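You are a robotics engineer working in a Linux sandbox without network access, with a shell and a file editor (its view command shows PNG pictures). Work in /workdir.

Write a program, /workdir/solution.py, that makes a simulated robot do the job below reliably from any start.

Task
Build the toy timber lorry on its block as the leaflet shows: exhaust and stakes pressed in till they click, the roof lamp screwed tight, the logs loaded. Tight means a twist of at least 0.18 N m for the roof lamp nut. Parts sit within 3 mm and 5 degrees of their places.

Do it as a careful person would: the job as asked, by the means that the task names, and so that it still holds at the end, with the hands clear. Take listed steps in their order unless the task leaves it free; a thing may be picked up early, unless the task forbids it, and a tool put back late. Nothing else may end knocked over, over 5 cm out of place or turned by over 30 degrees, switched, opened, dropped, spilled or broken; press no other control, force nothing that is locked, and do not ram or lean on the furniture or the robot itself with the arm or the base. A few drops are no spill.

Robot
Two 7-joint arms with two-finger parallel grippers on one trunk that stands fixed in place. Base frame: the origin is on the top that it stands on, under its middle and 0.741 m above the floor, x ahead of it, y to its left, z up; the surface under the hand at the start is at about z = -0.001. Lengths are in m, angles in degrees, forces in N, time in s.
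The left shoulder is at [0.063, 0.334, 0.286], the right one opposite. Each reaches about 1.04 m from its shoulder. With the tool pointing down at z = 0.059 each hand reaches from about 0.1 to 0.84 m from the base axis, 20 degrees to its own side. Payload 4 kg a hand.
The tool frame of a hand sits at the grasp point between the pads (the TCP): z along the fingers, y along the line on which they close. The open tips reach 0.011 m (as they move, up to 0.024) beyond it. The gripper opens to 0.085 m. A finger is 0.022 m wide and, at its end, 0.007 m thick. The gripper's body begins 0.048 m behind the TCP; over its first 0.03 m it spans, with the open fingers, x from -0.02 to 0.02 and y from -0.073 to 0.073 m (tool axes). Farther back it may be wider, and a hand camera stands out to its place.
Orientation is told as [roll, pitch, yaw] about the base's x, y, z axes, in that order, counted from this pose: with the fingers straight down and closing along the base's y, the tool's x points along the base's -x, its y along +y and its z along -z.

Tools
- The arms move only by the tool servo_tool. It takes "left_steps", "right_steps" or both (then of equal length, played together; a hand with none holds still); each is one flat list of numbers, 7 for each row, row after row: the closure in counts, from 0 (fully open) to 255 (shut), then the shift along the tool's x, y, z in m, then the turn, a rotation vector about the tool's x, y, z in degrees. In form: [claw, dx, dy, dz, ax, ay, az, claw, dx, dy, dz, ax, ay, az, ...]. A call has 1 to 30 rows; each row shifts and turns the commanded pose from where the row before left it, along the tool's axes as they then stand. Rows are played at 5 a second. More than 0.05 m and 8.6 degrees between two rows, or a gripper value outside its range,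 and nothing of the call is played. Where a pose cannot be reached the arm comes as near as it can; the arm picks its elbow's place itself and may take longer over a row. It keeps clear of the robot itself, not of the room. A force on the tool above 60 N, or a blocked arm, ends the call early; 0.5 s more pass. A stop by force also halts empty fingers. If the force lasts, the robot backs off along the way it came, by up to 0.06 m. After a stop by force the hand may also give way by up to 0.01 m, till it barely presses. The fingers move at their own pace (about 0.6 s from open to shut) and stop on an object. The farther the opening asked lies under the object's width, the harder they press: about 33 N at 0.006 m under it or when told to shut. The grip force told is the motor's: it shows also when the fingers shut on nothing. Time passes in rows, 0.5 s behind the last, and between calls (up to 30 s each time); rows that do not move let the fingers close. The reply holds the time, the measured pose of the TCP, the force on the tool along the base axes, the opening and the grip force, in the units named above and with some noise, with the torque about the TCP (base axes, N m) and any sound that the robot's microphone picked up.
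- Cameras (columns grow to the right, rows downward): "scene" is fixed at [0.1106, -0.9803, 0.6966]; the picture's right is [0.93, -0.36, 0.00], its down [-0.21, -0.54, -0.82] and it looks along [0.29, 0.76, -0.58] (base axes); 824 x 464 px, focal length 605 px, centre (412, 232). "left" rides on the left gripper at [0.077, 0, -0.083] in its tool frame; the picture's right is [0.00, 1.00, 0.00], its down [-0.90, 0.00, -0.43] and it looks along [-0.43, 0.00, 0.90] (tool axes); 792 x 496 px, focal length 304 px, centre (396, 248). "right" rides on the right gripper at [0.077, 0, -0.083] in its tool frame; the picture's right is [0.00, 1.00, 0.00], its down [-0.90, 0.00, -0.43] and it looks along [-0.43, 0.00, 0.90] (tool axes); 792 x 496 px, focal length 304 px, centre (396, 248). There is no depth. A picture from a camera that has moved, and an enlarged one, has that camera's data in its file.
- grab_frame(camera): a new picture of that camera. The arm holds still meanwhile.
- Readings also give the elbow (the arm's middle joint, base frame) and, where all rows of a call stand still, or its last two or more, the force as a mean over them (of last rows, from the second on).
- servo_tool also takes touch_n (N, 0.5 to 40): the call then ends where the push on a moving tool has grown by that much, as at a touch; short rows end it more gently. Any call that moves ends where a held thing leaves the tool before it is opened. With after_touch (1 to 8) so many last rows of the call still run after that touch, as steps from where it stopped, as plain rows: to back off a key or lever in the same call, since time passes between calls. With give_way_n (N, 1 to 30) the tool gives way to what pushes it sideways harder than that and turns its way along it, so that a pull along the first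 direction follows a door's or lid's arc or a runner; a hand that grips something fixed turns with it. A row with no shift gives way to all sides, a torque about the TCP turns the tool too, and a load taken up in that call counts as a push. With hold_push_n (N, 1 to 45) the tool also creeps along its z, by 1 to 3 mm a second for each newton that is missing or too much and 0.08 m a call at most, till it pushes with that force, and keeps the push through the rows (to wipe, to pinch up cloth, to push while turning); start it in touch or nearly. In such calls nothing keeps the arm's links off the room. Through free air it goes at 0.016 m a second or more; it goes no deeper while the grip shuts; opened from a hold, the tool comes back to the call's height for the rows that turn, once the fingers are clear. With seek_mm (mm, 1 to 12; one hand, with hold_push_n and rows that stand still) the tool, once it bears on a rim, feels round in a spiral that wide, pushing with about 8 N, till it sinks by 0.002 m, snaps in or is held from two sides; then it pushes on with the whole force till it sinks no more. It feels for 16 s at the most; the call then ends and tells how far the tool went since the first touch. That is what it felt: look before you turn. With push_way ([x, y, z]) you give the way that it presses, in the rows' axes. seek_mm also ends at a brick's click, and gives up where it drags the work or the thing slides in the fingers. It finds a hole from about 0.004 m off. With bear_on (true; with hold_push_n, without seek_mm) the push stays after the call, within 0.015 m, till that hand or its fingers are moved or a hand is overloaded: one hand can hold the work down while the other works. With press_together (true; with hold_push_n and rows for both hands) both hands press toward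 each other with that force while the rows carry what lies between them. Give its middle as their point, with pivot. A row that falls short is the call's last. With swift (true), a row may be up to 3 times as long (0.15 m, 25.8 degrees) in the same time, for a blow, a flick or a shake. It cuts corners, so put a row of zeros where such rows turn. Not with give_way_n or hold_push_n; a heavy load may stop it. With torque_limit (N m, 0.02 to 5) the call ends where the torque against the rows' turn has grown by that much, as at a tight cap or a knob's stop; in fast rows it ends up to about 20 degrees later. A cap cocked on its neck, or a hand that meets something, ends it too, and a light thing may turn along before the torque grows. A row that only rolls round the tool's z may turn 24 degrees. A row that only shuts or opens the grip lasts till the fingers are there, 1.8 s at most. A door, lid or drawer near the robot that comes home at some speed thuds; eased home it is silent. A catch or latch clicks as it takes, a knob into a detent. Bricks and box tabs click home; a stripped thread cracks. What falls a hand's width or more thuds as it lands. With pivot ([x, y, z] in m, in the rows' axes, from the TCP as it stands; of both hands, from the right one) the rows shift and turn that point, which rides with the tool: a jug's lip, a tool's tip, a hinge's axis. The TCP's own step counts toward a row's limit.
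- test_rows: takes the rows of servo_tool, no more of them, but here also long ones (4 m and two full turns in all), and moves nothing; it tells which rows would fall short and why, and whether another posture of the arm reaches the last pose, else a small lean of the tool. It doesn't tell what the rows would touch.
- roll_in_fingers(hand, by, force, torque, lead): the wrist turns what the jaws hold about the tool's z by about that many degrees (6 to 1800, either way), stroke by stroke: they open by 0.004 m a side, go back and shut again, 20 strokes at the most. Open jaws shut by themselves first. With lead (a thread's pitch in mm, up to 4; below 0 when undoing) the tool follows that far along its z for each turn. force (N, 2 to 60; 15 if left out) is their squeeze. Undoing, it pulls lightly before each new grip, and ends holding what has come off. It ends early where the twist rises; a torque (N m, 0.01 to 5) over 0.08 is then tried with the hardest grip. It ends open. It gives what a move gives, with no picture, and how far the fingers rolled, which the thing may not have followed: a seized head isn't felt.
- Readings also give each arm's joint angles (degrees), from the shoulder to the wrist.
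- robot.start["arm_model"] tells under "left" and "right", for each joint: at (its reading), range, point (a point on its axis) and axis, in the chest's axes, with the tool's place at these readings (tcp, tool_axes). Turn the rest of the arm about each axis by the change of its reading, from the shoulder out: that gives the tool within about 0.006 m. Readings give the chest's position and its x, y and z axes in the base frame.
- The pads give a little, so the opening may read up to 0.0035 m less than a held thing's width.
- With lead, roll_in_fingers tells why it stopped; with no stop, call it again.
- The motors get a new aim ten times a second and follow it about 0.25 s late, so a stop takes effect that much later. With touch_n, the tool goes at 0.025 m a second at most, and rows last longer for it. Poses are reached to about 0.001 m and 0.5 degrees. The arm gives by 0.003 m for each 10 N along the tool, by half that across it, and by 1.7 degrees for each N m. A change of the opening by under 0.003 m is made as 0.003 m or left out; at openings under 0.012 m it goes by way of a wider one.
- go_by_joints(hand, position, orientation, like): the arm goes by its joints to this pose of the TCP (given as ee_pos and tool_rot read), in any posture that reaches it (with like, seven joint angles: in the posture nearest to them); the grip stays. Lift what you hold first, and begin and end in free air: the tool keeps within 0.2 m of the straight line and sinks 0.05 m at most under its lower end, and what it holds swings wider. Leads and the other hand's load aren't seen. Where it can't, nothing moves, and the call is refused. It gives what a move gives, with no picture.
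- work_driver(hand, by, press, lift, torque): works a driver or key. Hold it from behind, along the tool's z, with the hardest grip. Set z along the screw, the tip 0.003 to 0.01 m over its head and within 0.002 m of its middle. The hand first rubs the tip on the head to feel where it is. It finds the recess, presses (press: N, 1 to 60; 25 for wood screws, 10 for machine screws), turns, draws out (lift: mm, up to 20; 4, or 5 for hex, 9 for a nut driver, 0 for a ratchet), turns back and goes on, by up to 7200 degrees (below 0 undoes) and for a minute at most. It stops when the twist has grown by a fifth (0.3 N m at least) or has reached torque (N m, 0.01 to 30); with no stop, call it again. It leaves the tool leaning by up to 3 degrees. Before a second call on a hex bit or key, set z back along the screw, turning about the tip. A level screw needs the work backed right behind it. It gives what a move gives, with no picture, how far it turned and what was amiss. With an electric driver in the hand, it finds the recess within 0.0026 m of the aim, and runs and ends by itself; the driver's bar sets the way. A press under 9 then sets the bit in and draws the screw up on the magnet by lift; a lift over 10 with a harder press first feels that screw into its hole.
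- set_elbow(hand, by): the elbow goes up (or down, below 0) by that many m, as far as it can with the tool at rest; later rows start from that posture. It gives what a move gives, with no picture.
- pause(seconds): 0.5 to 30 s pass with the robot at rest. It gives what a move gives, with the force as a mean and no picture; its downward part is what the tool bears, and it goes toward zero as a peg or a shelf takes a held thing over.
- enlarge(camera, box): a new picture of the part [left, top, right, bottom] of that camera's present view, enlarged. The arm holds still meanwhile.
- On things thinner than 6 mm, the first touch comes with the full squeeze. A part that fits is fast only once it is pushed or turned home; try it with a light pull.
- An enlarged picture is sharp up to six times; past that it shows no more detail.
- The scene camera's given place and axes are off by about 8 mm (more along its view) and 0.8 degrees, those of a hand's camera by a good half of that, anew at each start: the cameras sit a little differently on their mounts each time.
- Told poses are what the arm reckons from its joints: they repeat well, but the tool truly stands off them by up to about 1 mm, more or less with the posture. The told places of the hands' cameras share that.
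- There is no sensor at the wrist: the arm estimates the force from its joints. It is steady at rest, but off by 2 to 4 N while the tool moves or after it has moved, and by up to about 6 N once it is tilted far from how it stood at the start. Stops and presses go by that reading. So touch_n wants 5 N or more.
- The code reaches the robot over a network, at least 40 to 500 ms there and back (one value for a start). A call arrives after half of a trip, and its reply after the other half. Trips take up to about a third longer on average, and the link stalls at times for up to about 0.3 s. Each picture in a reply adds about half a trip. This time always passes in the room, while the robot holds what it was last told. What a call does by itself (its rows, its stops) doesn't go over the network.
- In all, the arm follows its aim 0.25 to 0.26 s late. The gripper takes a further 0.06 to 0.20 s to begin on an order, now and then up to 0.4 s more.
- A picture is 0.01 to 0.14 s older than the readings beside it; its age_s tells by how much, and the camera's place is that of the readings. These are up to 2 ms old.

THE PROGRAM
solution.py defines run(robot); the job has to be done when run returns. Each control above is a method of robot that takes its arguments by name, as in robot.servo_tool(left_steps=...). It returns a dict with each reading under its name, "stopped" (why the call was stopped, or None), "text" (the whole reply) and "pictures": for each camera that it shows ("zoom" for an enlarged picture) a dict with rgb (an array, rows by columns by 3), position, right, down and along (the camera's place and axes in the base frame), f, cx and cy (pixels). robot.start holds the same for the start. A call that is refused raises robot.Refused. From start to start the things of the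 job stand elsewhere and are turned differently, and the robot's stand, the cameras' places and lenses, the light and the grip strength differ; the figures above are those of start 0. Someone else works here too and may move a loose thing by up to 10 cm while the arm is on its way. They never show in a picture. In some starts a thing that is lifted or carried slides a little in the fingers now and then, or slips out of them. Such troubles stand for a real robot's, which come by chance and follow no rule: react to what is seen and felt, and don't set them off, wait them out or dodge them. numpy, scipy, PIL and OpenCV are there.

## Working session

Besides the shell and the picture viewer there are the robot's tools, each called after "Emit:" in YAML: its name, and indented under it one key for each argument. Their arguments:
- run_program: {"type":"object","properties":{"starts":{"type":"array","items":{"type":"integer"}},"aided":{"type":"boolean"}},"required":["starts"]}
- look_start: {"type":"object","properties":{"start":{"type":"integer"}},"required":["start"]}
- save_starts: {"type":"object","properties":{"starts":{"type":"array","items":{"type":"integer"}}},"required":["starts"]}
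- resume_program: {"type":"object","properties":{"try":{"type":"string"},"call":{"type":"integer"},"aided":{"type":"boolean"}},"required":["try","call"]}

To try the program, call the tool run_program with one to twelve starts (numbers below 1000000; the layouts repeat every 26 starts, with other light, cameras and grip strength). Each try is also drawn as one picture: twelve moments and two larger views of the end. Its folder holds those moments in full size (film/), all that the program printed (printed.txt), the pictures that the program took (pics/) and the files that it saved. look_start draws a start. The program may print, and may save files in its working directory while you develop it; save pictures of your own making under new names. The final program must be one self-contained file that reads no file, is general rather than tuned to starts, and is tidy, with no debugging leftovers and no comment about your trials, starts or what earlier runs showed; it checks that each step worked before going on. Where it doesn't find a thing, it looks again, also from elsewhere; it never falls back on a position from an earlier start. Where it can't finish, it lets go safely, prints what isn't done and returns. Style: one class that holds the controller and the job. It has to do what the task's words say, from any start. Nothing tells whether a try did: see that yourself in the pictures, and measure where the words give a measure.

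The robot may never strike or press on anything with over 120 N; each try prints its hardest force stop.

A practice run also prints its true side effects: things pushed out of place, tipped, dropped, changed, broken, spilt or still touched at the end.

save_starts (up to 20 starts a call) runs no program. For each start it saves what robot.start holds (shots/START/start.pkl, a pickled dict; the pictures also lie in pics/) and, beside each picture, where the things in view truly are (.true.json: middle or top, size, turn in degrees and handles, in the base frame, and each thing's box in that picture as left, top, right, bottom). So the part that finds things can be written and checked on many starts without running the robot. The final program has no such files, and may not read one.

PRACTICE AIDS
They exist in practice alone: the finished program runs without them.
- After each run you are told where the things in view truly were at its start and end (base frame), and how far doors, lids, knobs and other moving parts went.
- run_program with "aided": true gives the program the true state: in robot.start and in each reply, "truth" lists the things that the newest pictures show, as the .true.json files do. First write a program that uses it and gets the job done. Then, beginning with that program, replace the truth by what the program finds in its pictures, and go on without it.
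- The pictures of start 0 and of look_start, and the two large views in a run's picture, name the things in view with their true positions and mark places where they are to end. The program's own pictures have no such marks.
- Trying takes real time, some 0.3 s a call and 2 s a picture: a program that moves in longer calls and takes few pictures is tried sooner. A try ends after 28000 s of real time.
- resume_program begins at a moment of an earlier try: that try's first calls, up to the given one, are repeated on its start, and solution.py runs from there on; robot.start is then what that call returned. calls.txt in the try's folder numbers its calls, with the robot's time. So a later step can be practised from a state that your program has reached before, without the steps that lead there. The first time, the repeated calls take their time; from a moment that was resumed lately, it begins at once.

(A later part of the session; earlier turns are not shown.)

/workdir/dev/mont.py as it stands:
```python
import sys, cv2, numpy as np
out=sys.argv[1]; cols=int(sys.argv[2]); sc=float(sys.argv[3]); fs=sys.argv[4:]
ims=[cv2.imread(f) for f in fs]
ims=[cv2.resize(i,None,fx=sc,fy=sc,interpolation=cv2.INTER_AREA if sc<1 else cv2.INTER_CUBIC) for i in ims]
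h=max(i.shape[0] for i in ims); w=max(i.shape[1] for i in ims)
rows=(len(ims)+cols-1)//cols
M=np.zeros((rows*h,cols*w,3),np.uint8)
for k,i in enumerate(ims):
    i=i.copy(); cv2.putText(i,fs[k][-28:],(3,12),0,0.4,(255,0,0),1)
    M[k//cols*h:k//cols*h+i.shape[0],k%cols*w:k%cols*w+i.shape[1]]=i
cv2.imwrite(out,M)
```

View /workdir/dev/m.png

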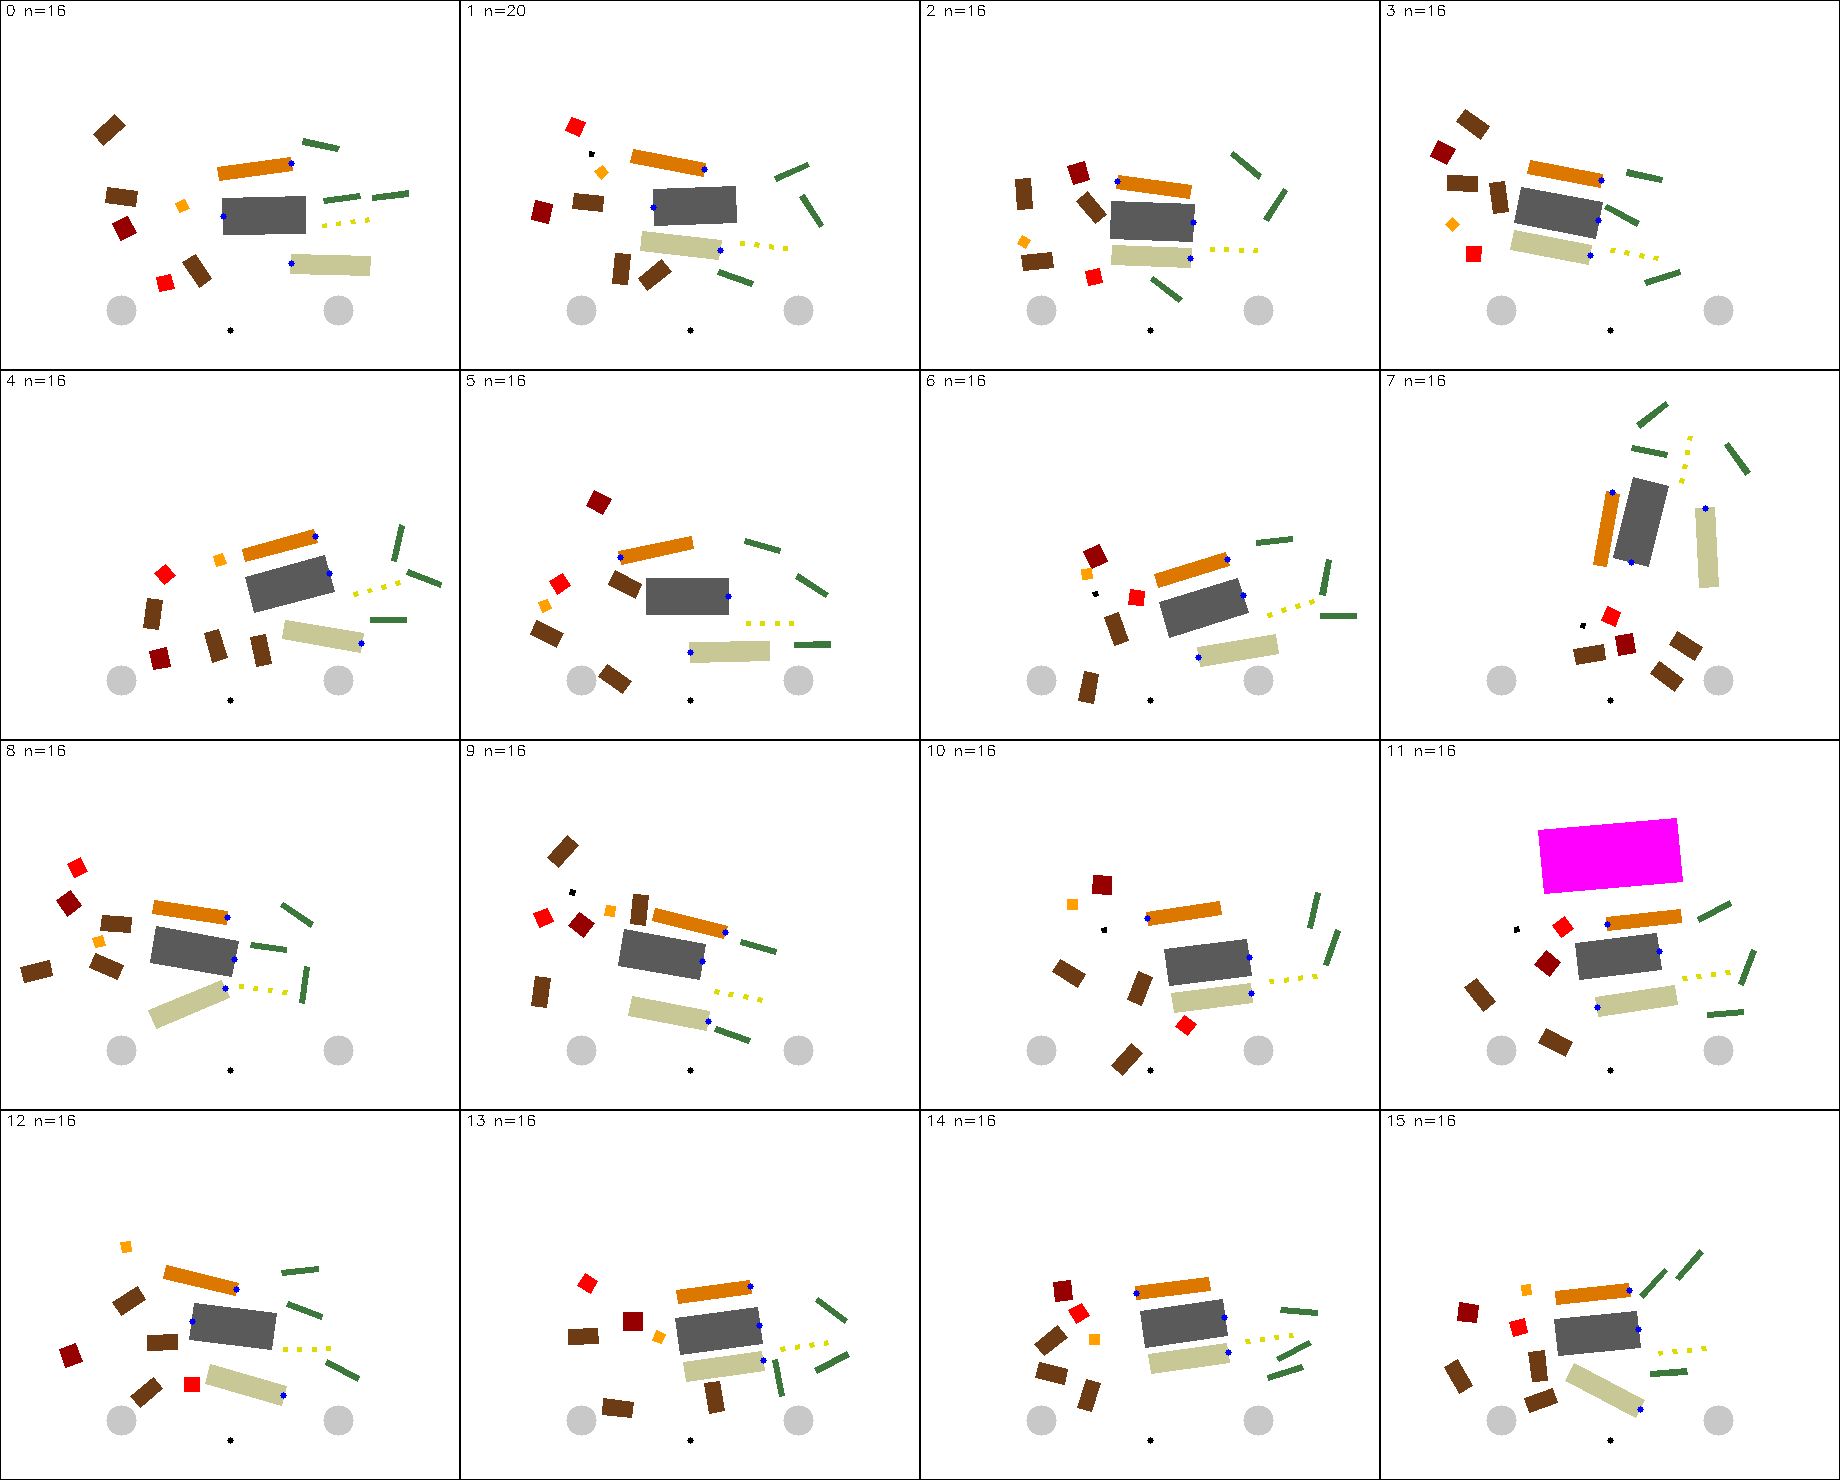

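View /workdir/dev/m2.png

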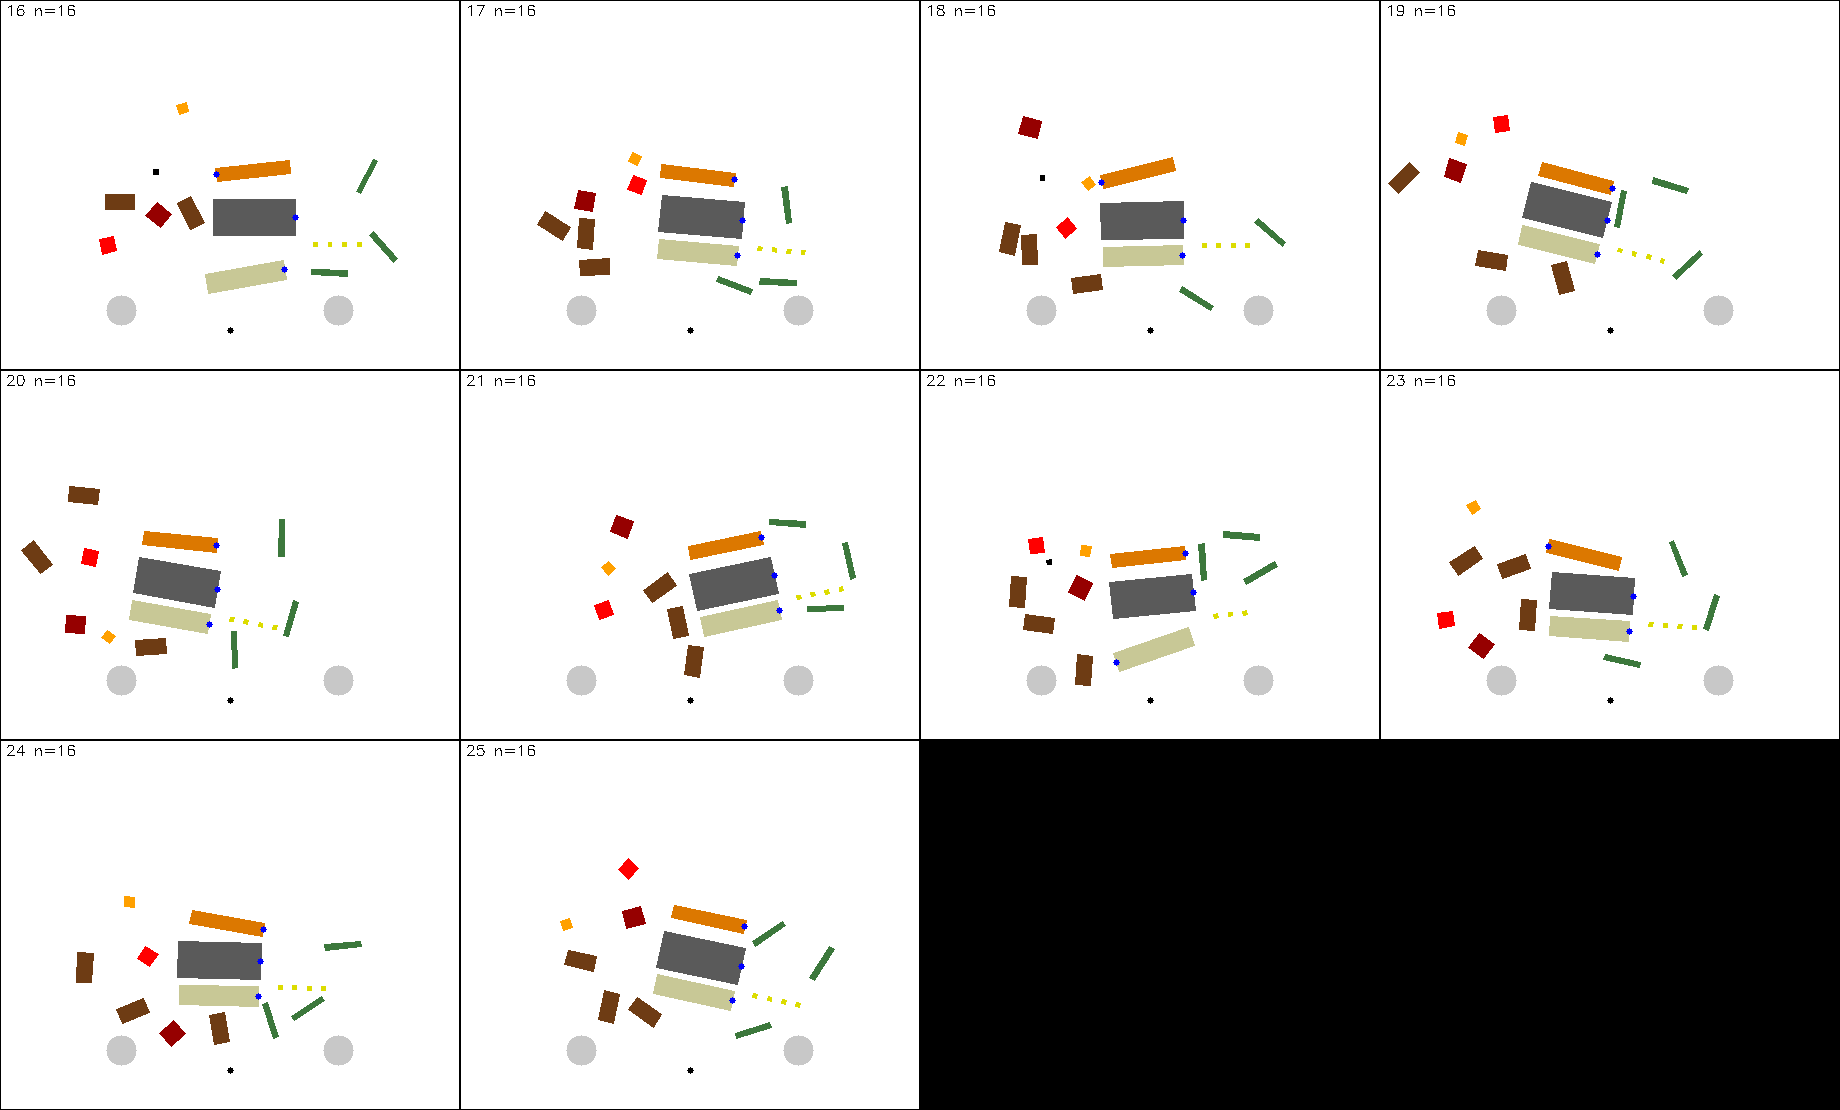

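```bash
cd /workdir; cat > dev/lib0.py <<'E'
import numpy as np, pickle, cv2, time
from scipy.spatial.transform import Rotation as Rot
R0=np.diag([-1.,1,-1])
def ori(r=0,p=0,y=0): return Rot.from_euler('xyz',[r,p,y],degrees=True).as_matrix()@R0
class B:
    def __init__(s,robot):
        s.r=robot; s.last=robot.start; s.claw={'left':0,'right':0}; s.n=0
        s.cmd={h:s.pose(h) for h in('left','right')}
    def pose(s,h): return np.array(s.last[h+'_ee_pos'],float),ori(*s.last[h+'_tool_rot'])
    def call(s,name,**k):
        o=getattr(s.r,name)(**k)
        if 'left_ee_pos' in o: s.last=o
        return o
    def rows(s,h,p,R,step=.045,ang=8,claw=None,frm=None):
        p0,Ra=frm or s.cmd[h]; p=np.array(p,float)
        rv=Rot.from_matrix(Ra.T@R).as_rotvec()
        n=max(1,int(np.ceil(max(np.linalg.norm(p-p0)/step,np.degrees(np.linalg.norm(rv))/ang))))
        out=[]
        for i in range(n):
            Ri=Ra@Rot.from_rotvec(rv*i/n).as_matrix()
            out.append([s.claw[h] if claw is None else claw,*(Ri.T@(p-p0)/n),*np.degrees(rv/n)])
        return out
    def go(s,h,p,R=None,step=.045,ang=8,**k):
        if R is None: R=s.cmd[h][1]
        rows=s.rows(h,p,R,step,ang)
        for i in range(0,len(rows),30):
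            o=s.call('servo_tool',**{h+'_steps':[float(x) for r in rows[i:i+30] for x in r]},**k)
            if o['stopped']: break
        s.cmd[h]=(np.array(p,float),R) if not o['stopped'] else s.pose(h)
        return o
    def grip(s,h,c,n=1):
        s.claw[h]=c
        return s.call('servo_tool',**{h+'_steps':[c,0,0,0,0,0,0]*n})
    def snap(s,h,name,box=None):
        o=s.call('grab_frame',camera=h) if box is None else s.call('enlarge',camera=h,box=box)
        pic=o['pictures'][h if box is None else 'zoom']
        cv2.imwrite(name+'.png',pic['rgb'][:,:,::-1])
        pickle.dump({'pic':{k:v for k,v in pic.items() if k!='rgb'},'read':{k:v for k,v in s.last.items() if k!='pictures'},'truth':o.get('truth')},open(name+'.pkl','wb'))
        return o
E
cat dev/lib0.py > solution.py; cat >> solution.py <<'E'
def run(robot):
    b=B(robot)
    R=ori(0,-33,8)
    cam=np.array([.37,-.06,.32])
    o=b.go('left',cam-R@[.077,0,-.083],R)
    print(o['text'],o.keys(),o['pictures'].keys())
    o=b.snap('left','a'); print(o['text'],o.keys(),{k:v for k,v in o['pictures']['left'].items() if k!='rgb'})
    for i,box in enumerate([[120,20,400,195],[380,20,660,195],[120,150,400,325],[380,150,660,325]]):
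        o=b.snap('left',f'z{i}',box); print(o['text'],o['pictures']['zoom']['rgb'].shape,{k:v for k,v in o['pictures']['zoom'].items() if k!='rgb'})
E
```

```text
(no output)
```

Emit:
run_program:
  starts: [0]
  aided: true

```text
start 0: the program ran to its end; ended at 2 s after 6 calls; force stops 0; side effects: none; picture: runs/003_start0/film.png
truly, at the start (base frame, m): building block middle [0.346, -0.104, 0.029], turned 91.0 degrees; lorry underframe middle [0.488, -0.075, 0.059], turned -82.0 degrees; lorry wheel set middle [0.607, 0.366, 0.022], turned 43.0 degrees; lorry wheel set middle [0.18, 0.099, 0.028], turned -56.0 degrees; lorry wheel set middle [0.403, 0.329, 0.028], turned -8.0 degrees; lorry deck middle [0.197, -0.305, 0.01], turned 88.0 degrees; lorry bonnet middle [0.142, 0.196, 0.013], turned -77.0 degrees; lorry cab middle [0.308, 0.321, 0.036], turned -63.0 degrees; toy log middle [0.398, -0.34, 0.017], turned -82.0 degrees; toy log middle [0.56, -0.275, 0.017], turned 78.0 degrees; toy log middle [0.407, -0.486, 0.017], turned -83.0 degrees; roof lamp nut middle [0.375, 0.144, 0.021], turned -66.0 degrees; yellow log stake middle [0.316, -0.286, 0.036], turned -82.0 degrees; yellow log stake middle [0.322, -0.329, 0.036], turned -82.0 degrees; yellow log stake middle [0.328, -0.373, 0.036], turned -82.0 degrees; yellow log stake middle [0.334, -0.416, 0.036], turned -82.0 degrees
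truly, at the end (base frame, m): building block middle [0.346, -0.104, 0.029], turned 91.0 degrees; lorry underframe middle [0.488, -0.075, 0.059], turned -82.0 degrees; lorry wheel set middle [0.607, 0.366, 0.022], turned 43.0 degrees; lorry wheel set middle [0.18, 0.099, 0.028], turned -56.0 degrees; lorry wheel set middle [0.403, 0.329, 0.028], turned -8.0 degrees; lorry deck middle [0.197, -0.305, 0.01], turned 88.0 degrees; lorry bonnet middle [0.142, 0.196, 0.013], turned -77.0 degrees; lorry cab middle [0.308, 0.321, 0.036], turned -63.0 degrees; toy log middle [0.398, -0.34, 0.017], turned -82.0 degrees; toy log middle [0.56, -0.275, 0.017], turned 78.0 degrees; toy log middle [0.407, -0.486, 0.017], turned -83.0 degrees; roof lamp nut middle [0.375, 0.144, 0.021], turned -66.0 degrees; yellow log stake middle [0.316, -0.286, 0.036], turned -82.0 degrees; yellow log stake middle [0.322, -0.329, 0.036], turned -82.0 degrees; yellow log stake middle [0.328, -0.373, 0.036], turned -82.0 degrees; yellow log stake middle [0.334, -0.416, 0.036], turned -82.0 degrees
_grip_force: 0.2
left_joint angles: [58.5, 25.2, 1.4, 86.1, 34.8, 59.0, 98.7]
left_elbow: [0.1579, 0.18, 0.666]
right_ee_pos: [0.4854, -0.5204, 0.2803]
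right_tool_rot: [0.0, 0.0, 0.0]
right_contact_force: [0.0, 0.0, -0.1]
right_ft_torque: [0.02, 0.01, -0.01]
right_width: 0.0853
right_grip_force: 0.1
right_joint angles: [2.9, 25.9, 42.1, 83.7, -17.5, 77.0, -139.7]
right_elbow: [0.248, -0.3269, 0.6621]
left joints allow a turn about the tool's z of: [80.0, -350.0]
chest position: [-0.0002, -0.0001, 0.2859]
chest axes: [[1.0, 0.0, 0.0], [0.0, 1.0, 0.0], [0.0, 0.0, 1.0]] dict_keys(['stopped', 'text', 'clock', 'left_ee_pos', 'left_tool_rot', 'left_contact_force', 'left_ft_torque', 'left_width', 'left_grip_force', 'left_joint angles', 'left_elbow', 'right_ee_pos', 'right_tool_rot', 'right_contact_force', 'right_ft_torque', 'right_width', 'right_grip_force', 'right_joint angles', 'right_elbow', "left joints allow a turn about the tool's z of", 'chest position', 'chest axes', 'truth', 'pictures']) dict_keys([])
taken dict_keys(['stopped', 'text', 'taken', 'truth', 'pictures']) {'position': array([ 0.3701, -0.0597,  0.3203]), 'right': array([-1.438e-01,  9.896e-01, -6.000e-04]), 'down': array([0.5154, 0.0754, 0.8536]), 'along': array([ 0.8447,  0.1225, -0.5209]), 'f': 304.4, 'cx': 396.0, 'cy': 248.0, 'age_s': 0.116}
2.83 times; it has an f, cx and cy of its own (496, 792, 3) {'position': array([ 0.3699, -0.0598,  0.3207]), 'right': array([-0.1429,  0.9897, -0.0013]), 'down': array([0.5152, 0.0755, 0.8538]), 'along': array([ 0.8451,  0.1214, -0.5207]), 'f': 861.1, 'cx': 780.7, 'cy': 645.4, 'age_s': 0.099}
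2.83 times; it has an f, cx and cy of its own (496, 792, 3) {'position': array([ 0.3698, -0.0599,  0.3207]), 'right': array([-0.1427,  0.9898, -0.0014]), 'down': array([0.5153, 0.0755, 0.8537]), 'along': array([ 0.845 ,  0.1212, -0.5209]), 'f': 861.1, 'cx': 45.3, 'cy': 645.4, 'age_s': 0.115}
2.83 times; it has an f, cx and cy of its own (496, 792, 3) {'position': array([ 0.3698, -0.0599,  0.3208]), 'right': array([-0.1426,  0.9898, -0.0015]), 'down': array([0.5154, 0.0756, 0.8536]), 'along': array([ 0.845,  0.121, -0.521]), 'f': 861.1, 'cx': 780.7, 'cy': 277.7, 'age_s': 0.098}
2.83 times; it has an f, cx and cy of its own (496, 792, 3) {'position': array([ 0.3698, -0.0599,  0.3208]), 'right': array([-0.1426,  0.9898, -0.0016]), 'down': array([0.5155, 0.0756, 0.8536]), 'along': array([ 0.845 ,  0.1209, -0.5211]), 'f': 861.1, 'cx': 45.3, 'cy': 277.7, 'age_s': 0.125}
```

```bash
cd /workdir; ls -R runs/003_start0; cat runs/003_start0/calls.txt; cd runs/003_start0; python3 -c "
import cv2,numpy as np,glob
f=lambda n:cv2.imread(glob.glob('**/'+n,recursive=True)[0])[::-1,::-1]
cv2.imwrite('/workdir/dev/m.png',np.vstack([np.hstack([f('z3.png'),f('z2.png')]),np.hstack([f('z1.png'),f('z0.png')]),np.hstack([f('a.png'),f('a.png')*0])]))"
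```

```text
runs/003_start0:
a.pkl
a.png
calls.txt
film
film.png
pics
printed.txt
solution.py
z0.pkl
z0.png
z1.pkl
z1.png
z2.pkl
z2.png
z3.pkl
z3.png

runs/003_start0/film:
00_0s.png
01_0s.png
02_0s.png
03_0s.png
04_0s.png
05_0s.png
06_2s.png
07_2s.png
08_2s.png
09_2s.png
10_2s.png
11_2s.png

runs/003_start0/pics:
000_left.json
000_left.png
000_right.json
000_right.png
000_scene.json
000_scene.png
002_left.json
002_left.png
003_zoom.json
003_zoom.png
004_zoom.json
004_zoom.png
005_zoom.json
005_zoom.png
006_zoom.json
006_zoom.png
1 1.7 s servo_tool
2 1.8 s grab_frame
3 1.9 s enlarge
4 2.1 s enlarge
5 2.2 s enlarge
6 2.4 s enlarge
```

View /workdir/dev/m.png

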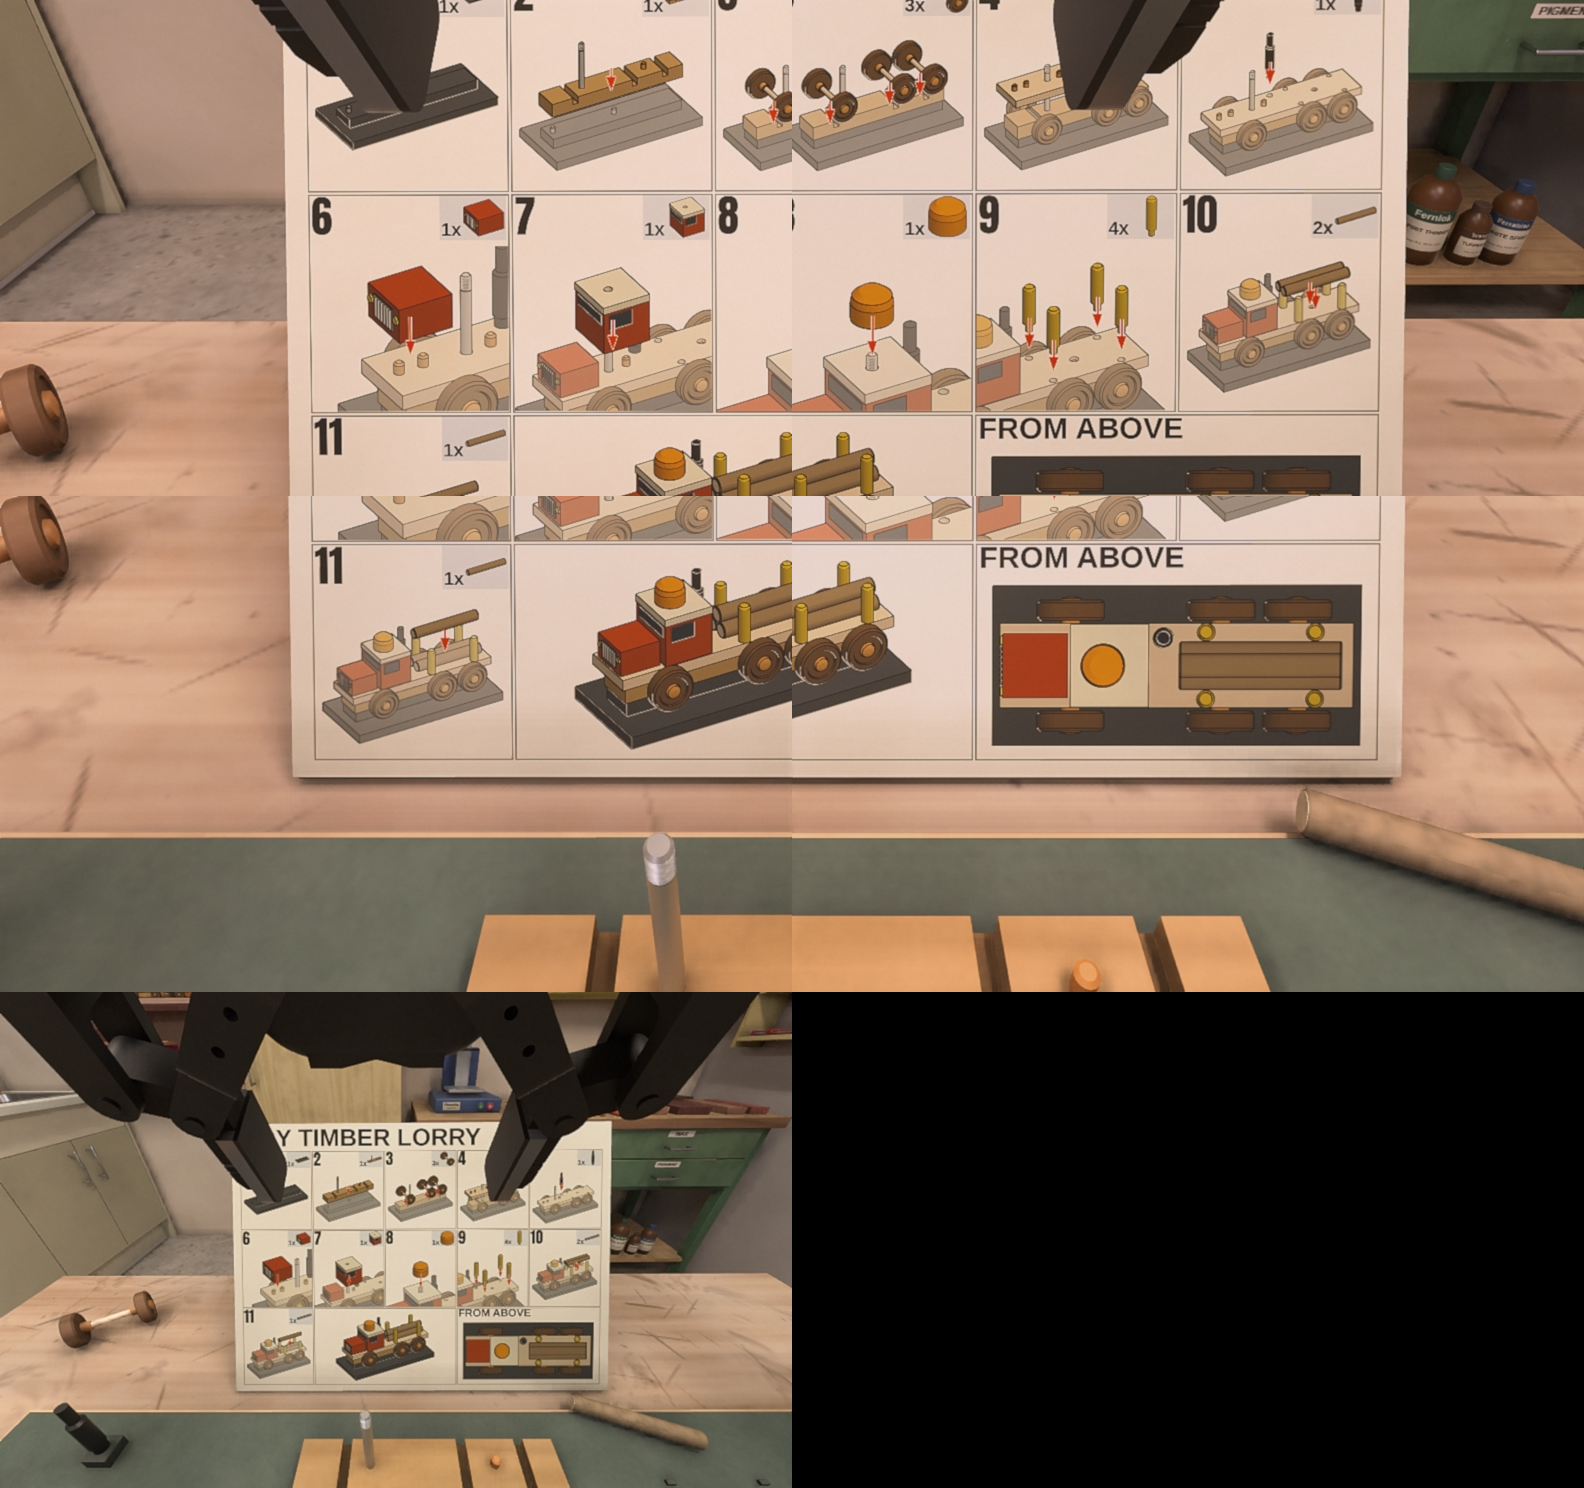

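```bash
cd /workdir; cat >> dev/lib0.py <<'E'
    def settle(s,h,n=3): return s.call('servo_tool',**{h+'_steps':[s.claw[h],0,0,0,0,0,0]*n})
    def view(s,h,name,target,dist,yaw,pitch,size,back=12):
        # camera looks at target, 'back' degrees above the image centre
        R=Rot.from_euler('z',yaw,degrees=True).as_matrix()@ori(0,pitch,0)
        a=np.radians(25.4-back); d=R@[-np.sin(a),0,np.cos(a)]
        cam=np.array(target)-dist*d
        p=cam-R@[.077,0,-.083]
        o=s.go(h,p,R); o=s.settle(h)
        print(name,np.round(p,4),o[h+'_ee_pos'],o[h+'_tool_rot'],o[h+'_joint angles'],o['stopped'])
        w=size/dist*304; v=248-304*np.tan(np.radians(back))
        w=min(w,560)
        s.snap(h,name,[396-w/2,v-w/2*496/792,396+w/2,v+w/2*496/792])
E
cat dev/lib0.py > solution.py; cat >> solution.py <<'E'
def run(robot):
    b=B(robot)
    R=ori(0,-33,8)
    cam=np.array([.37,-.06,.32])
    b.go('right',[.35,-.55,.3],ori())
    for k,(y,p,t) in enumerate([(0,0,[.35,.15,0]),(60,0,[.35,.15,0]),(120,0,[.35,.15,0]),(180,0,[.35,.15,0]),(120,15,[.35,.15,0]),(60,-20,[.35,.15,0]),(0,20,[.3,.2,0]),(-50,0,[.35,.15,0]),(-50,-20,[.35,.15,0])]):
        b.go('left',np.array(t)+[0,0,.2],Rot.from_euler('z',y,degrees=True).as_matrix()@ori(0,p,0)); o=b.settle('left')
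        print(o['left_ee_pos'],o['left_tool_rot'],o['left_joint angles'],o["left joints allow a turn about the tool's z of"])
        b.snap('left',f'cal{k}')
    for name,t,size,d,vs in [('block',[.346,-.104,.04],.33,.24,[(0,0),(0,-25),(-60,-15)]),
        ('frame',[.488,-.075,.04],.3,.26,[(8,0),(8,-30),(-60,-15)]),
        ('nut',[.375,.144,.02],.07,.18,[(0,0),(0,-40),(70,-30)]),
        ('exh',[.462,.243,.045],.16,.22,[(0,0),(0,-45),(70,-40)]),
        ('cab',[.308,.321,.036],.14,.2,[(27,0),(27,-40),(117,-40),(-60,-35)]),
        ('wheel',[.403,.329,.028],.15,.2,[(-8,10),(-8,-35),(60,-35)]),
        ('bonnet',[.142,.196,.013],.11,.19,[(-77,0),(-77,-25),(-130,-25)]),
        ]:
        for k,(y,p) in enumerate(vs):
            b.view('left',f'{name}{k}',t,d,y,p,size)
    b.go('left',[.35,.35,.3],ori())
    for name,t,size,d,vs in [('deck',[.197,-.305,.012],.3,.23,[(0,10),(80,0),(130,-20)]),
        ('stake',[.325,-.35,.035],.22,.2,[(8,0),(8,-40),(60,-30)]),
        ('log',[.398,-.34,.017],.15,.2,[(8,0),(60,-30)]),
        ('block',[.346,-.104,.04],.33,.24,[(60,-20),(100,-30)])]:
        for k,(y,p) in enumerate(vs):
            b.view('right',f'{name}r{k}',t,d,y,p,size)
E
```

```text
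(no output)
```

Emit:
run_program:
  starts: [0]
  aided: true

```text
start 0: the program ran to its end; ended at 163 s after 125 calls; force stops 0; side effects: none; picture: runs/004_start0/film.png
truly, at the start (base frame, m): building block middle [0.346, -0.104, 0.029], turned 91.0 degrees; lorry underframe middle [0.488, -0.075, 0.059], turned -82.0 degrees; lorry wheel set middle [0.607, 0.366, 0.022], turned 43.0 degrees; lorry wheel set middle [0.18, 0.099, 0.028], turned -56.0 degrees; lorry wheel set middle [0.403, 0.329, 0.028], turned -8.0 degrees; lorry deck middle [0.197, -0.305, 0.01], turned 88.0 degrees; lorry bonnet middle [0.142, 0.196, 0.013], turned -77.0 degrees; lorry cab middle [0.308, 0.321, 0.036], turned -63.0 degrees; toy log middle [0.398, -0.34, 0.017], turned -82.0 degrees; toy log middle [0.56, -0.275, 0.017], turned 78.0 degrees; toy log middle [0.407, -0.486, 0.017], turned -83.0 degrees; roof lamp nut middle [0.375, 0.144, 0.021], turned -66.0 degrees; yellow log stake middle [0.316, -0.286, 0.036], turned -82.0 degrees; yellow log stake middle [0.322, -0.329, 0.036], turned -82.0 degrees; yellow log stake middle [0.328, -0.373, 0.036], turned -82.0 degrees; yellow log stake middle [0.334, -0.416, 0.036], turned -82.0 degrees
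truly, at the end (base frame, m): building block middle [0.346, -0.104, 0.029], turned 91.0 degrees; lorry underframe middle [0.488, -0.075, 0.059], turned -82.0 degrees; lorry wheel set middle [0.607, 0.366, 0.022], turned 43.0 degrees; lorry wheel set middle [0.18, 0.099, 0.028], turned -56.0 degrees; lorry wheel set middle [0.403, 0.329, 0.028], turned -8.0 degrees; lorry deck middle [0.197, -0.305, 0.01], turned 88.0 degrees; lorry bonnet middle [0.142, 0.196, 0.013], turned -77.0 degrees; lorry cab middle [0.308, 0.321, 0.036], turned -63.0 degrees; toy log middle [0.398, -0.34, 0.017], turned -82.0 degrees; toy log middle [0.56, -0.275, 0.017], turned 78.0 degrees; toy log middle [0.407, -0.486, 0.017], turned -83.0 degrees; roof lamp nut middle [0.375, 0.144, 0.021], turned -66.0 degrees; yellow log stake middle [0.316, -0.286, 0.036], turned -82.0 degrees; yellow log stake middle [0.322, -0.329, 0.036], turned -82.0 degrees; yellow log stake middle [0.328, -0.373, 0.036], turned -82.0 degrees; yellow log stake middle [0.334, -0.416, 0.036], turned -82.0 degrees
7, 27.5] [-46.0, 36.4, -66.9, 114.7, 33.0, 65.4, 115.4] None
cab1 [0.265  0.2991 0.1412] [0.3012, 0.3038, 0.1607] [5.7, -23.9, 24.4] [-35.3, 10.0, -77.8, 144.9, 54.9, 43.0, 67.7] None
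cab2 [0.3299 0.278  0.1412] [0.3638, 0.283, 0.143] [22.1, -43.1, 102.4] [5.1, 50.0, -33.4, 92.3, 30.3, 95.7, 17.7] None
cab3 [0.2886 0.3547 0.145 ] [0.3238, 0.3602, 0.1556] [-17.7, -27.5, -50.2] [-74.3, 96.8, -126.0, 125.6, 57.2, 94.3, 175.2] None
wheel0 [0.4521 0.3221 0.1325] [0.4769, 0.3271, 0.0982] [-5.3, 26.2, -9.3] [-32.6, 76.6, -83.4, 79.5, 55.4, 103.8, 140.6] None
wheel1 [0.3645 0.3344 0.137 ] [0.3941, 0.3395, 0.127] [-4.7, -18.7, -5.3] [-63.5, 64.3, -102.0, 137.4, 80.7, 68.3, 107.2] None
wheel2 [0.3836 0.2953 0.137 ] [0.4129, 0.3001, 0.1234] [14.5, -23.7, 53.2] [-15.3, 49.9, -67.3, 114.5, 62.7, 84.6, 40.8] None
bonnet0 [0.1494 0.1639 0.1148] [0.184, 0.1688, 0.1745] [-16.7, 1.2, -76.8] [-14.0, 72.5, -118.2, 130.1, 45.9, 87.4, 133.0] None
bonnet1 [0.139  0.2088 0.1192] [0.1762, 0.2134, 0.1799] [-18.4, -22.5, -69.3] [-65.1, 59.1, -117.4, 144.9, 35.3, 53.8, 175.9] None
bonnet2 [0.1505 0.2061 0.1192] [0.1861, 0.2105, 0.1767] [-13.9, -37.1, -122.5] [-16.8, 109.4, -151.5, 131.3, 41.1, 109.8, 175.4] None
deckr0 [ 0.2448 -0.305   0.1465] [0.2444, -0.3054, 0.1466] [-0.2, 9.8, 0.0] [44.6, 7.5, 43.4, 137.5, -7.0, 47.0, -175.8] None
deckr1 [ 0.2011 -0.2817  0.1527] [0.2042, -0.2821, 0.1539] [0.4, 0.3, 76.2] [-69.2, -21.3, -63.0, 145.1, -25.3, 48.3, -78.3] None
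deckr2 [ 0.2136 -0.3248  0.1524] [0.2138, -0.3263, 0.1531] [0.6, -20.0, 126.1] [-69.4, 14.9, -57.3, 136.7, -0.5, 50.4, -42.1] None
staker0 [ 0.3554 -0.3457  0.1466] [0.3535, -0.3555, 0.1469] [-0.4, 0.7, 4.3] [-13.6, 13.5, -10.5, 126.4, 4.5, 41.1, -175.7] None
staker1 [ 0.2772 -0.3567  0.1402] [0.3227, -0.3586, 0.1446] [-0.2, -15.3, 4.6] [-22.9, 2.0, -12.2, 144.9, -10.6, 18.6, -155.0] None
staker2 [ 0.3104 -0.3753  0.1469] [0.3539, -0.3792, 0.1376] [19.5, -13.1, 49.2] [-44.8, 26.8, -23.7, 116.7, -9.5, 53.7, -99.9] None
logr0 [ 0.4284 -0.3357  0.1286] [0.4553, -0.3489, 0.0705] [-0.5, 24.6, 4.3] [4.3, 46.3, 8.6, 89.7, -2.9, 68.8, -171.0] None
logr1 [ 0.3834 -0.3653  0.1289] [0.4141, -0.3752, 0.0908] [19.2, -13.0, 49.1] [-31.5, 35.5, -12.4, 109.8, -14.5, 50.3, -97.5] None
blockr0 [ 0.3303 -0.1312  0.1887] [0.4019, -0.1357, 0.1519] [19.1, -3.7, 52.5] [5.2, 29.0, -15.1, 104.5, -12.8, 55.7, -137.9] None
blockr1 [ 0.3558 -0.1599  0.181 ] [0.42, -0.1668, 0.1362] [28.2, -27.6, 82.7] [-14.8, 44.0, -27.3, 95.4, -14.3, 66.9, -91.2] None
```

```bash
cd /workdir; head -22 runs/004_start0/printed.txt; cd runs/004_start0; python3 ../../dev/mont.py ../../dev/m.png 2 1 block0.png block1.png frame0.png frame1.png deckr0.png deckr1.png; python3 ../../dev/mont.py ../../dev/m2.png 4 0.55 cal[0-7].png
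```

```text
[0.3498, 0.1506, 0.2002] [-0.1, 0.0, 0.0] [23.5, 12.6, -9.5, 114.2, 2.5, 53.4, 145.7] [30.0, -360.0]
[0.3501, 0.1502, 0.2001] [0.1, 0.1, 60.0] [30.5, 12.3, -1.1, 114.3, 0.2, 53.5, 88.2] [90.0, -340.0]
[0.35, 0.15, 0.2005] [0.1, -0.1, 119.8] [40.0, 12.1, 10.2, 114.5, -2.7, 53.7, 31.7] [150.0, -280.0]
[0.3497, 0.1503, 0.2004] [-0.1, -0.2, -179.8] [47.0, 12.2, 18.5, 114.8, -4.8, 53.8, -26.3] [210.0, -220.0]
[0.3496, 0.1503, 0.2003] [-0.4, 15.0, 119.8] [33.4, 4.4, 10.2, 126.5, -15.4, 37.8, 48.1] [130.0, -230.0]
[0.3503, 0.15, 0.2] [0.1, -20.0, 59.9] [49.0, 16.2, 0.4, 113.0, 21.9, 59.3, 58.8] [170.0, -340.0]
[0.3001, 0.2005, 0.2007] [0.0, 19.9, 0.3] [-4.6, 20.4, -32.3, 110.7, 1.7, 69.6, 151.2] [100.0, -360.0]
[0.3497, 0.1503, 0.2001] [0.1, 0.0, -50.2] [-12.3, 21.3, -57.0, 113.2, 21.4, 56.8, 175.2] [60.0, -360.0]
[0.3497, 0.1503, 0.2002] [0.0, -19.8, -50.1] [-47.0, 18.6, -84.7, 129.7, 26.0, 31.3, 175.5] [50.0, -360.0]
block0 [ 0.3674 -0.104   0.1905] [0.3664, -0.1038, 0.1902] [0.2, 0.0, 0.0] [33.3, 41.7, -39.9, 77.5, 27.0, 70.5, 105.0] None
block1 [ 0.3018 -0.104   0.1854] [0.3011, -0.1035, 0.1851] [0.1, -25.0, -0.2] [55.9, 31.5, -29.3, 98.6, 47.7, 59.3, 71.6] None
block2 [ 0.3369 -0.0882  0.1909] [0.3363, -0.0877, 0.1912] [0.1, -15.2, -60.1] [19.3, 34.4, -55.7, 101.3, 41.0, 48.4, 148.6] None
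frame0 [ 0.5046 -0.0727  0.2099] [0.504, -0.0727, 0.2101] [-0.1, 0.0, 8.1] [27.1, 48.6, -36.1, 57.8, 26.6, 80.7, 114.4] None
frame1 [ 0.4182 -0.0848  0.1955] [0.4179, -0.0848, 0.1955] [0.2, -30.1, 7.7] [52.6, 33.8, -19.0, 92.0, 48.5, 58.3, 76.7] None
frame2 [ 0.4741 -0.0509  0.2085] [0.4732, -0.0503, 0.2084] [0.1, -14.9, -60.3] [5.9, 44.0, -61.9, 86.5, 43.5, 59.1, 166.2] None
nut0 [0.4103 0.144  0.1121] [0.41, 0.1442, 0.1128] [0.0, 0.2, 0.0] [-3.0, 35.3, -44.7, 111.0, 33.2, 47.6, 120.2] None
nut1 [0.3428 0.144  0.1132] [0.3534, 0.1447, 0.1139] [0.1, -33.5, -0.2] [33.8, 24.3, -28.7, 145.0, 98.8, 39.9, 27.6] None
nut2 [0.3697 0.1294 0.1174] [0.3807, 0.1299, 0.115] [7.0, -27.7, 66.5] [33.4, 39.2, -23.8, 101.8, 36.6, 69.3, 34.9] None
exh0 [0.488 0.243 0.176] [0.5048, 0.2435, 0.16] [0.0, 6.3, 0.1] [-22.1, 45.6, -57.6, 90.0, 36.2, 72.1, 137.6] None
exh1 [0.3878 0.243  0.156 ] [0.4135, 0.2431, 0.1527] [0.3, -33.6, 0.0] [-16.5, 17.6, -50.7, 144.7, 104.1, 30.5, 52.9] None
exh2 [0.44   0.1826 0.1621] [0.4659, 0.1825, 0.148] [13.2, -35.3, 62.0] [21.3, 46.1, -33.2, 89.8, 48.1, 86.4, 42.6] None
cab0 [0.3353 0.3349 0.1476] [0.3604, 0.3351, 0.1551] [5.2, 9.7, 27.5] [-46.0, 36.4, -66.9, 114.7, 33.0, 65.4, 115.4] None
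```

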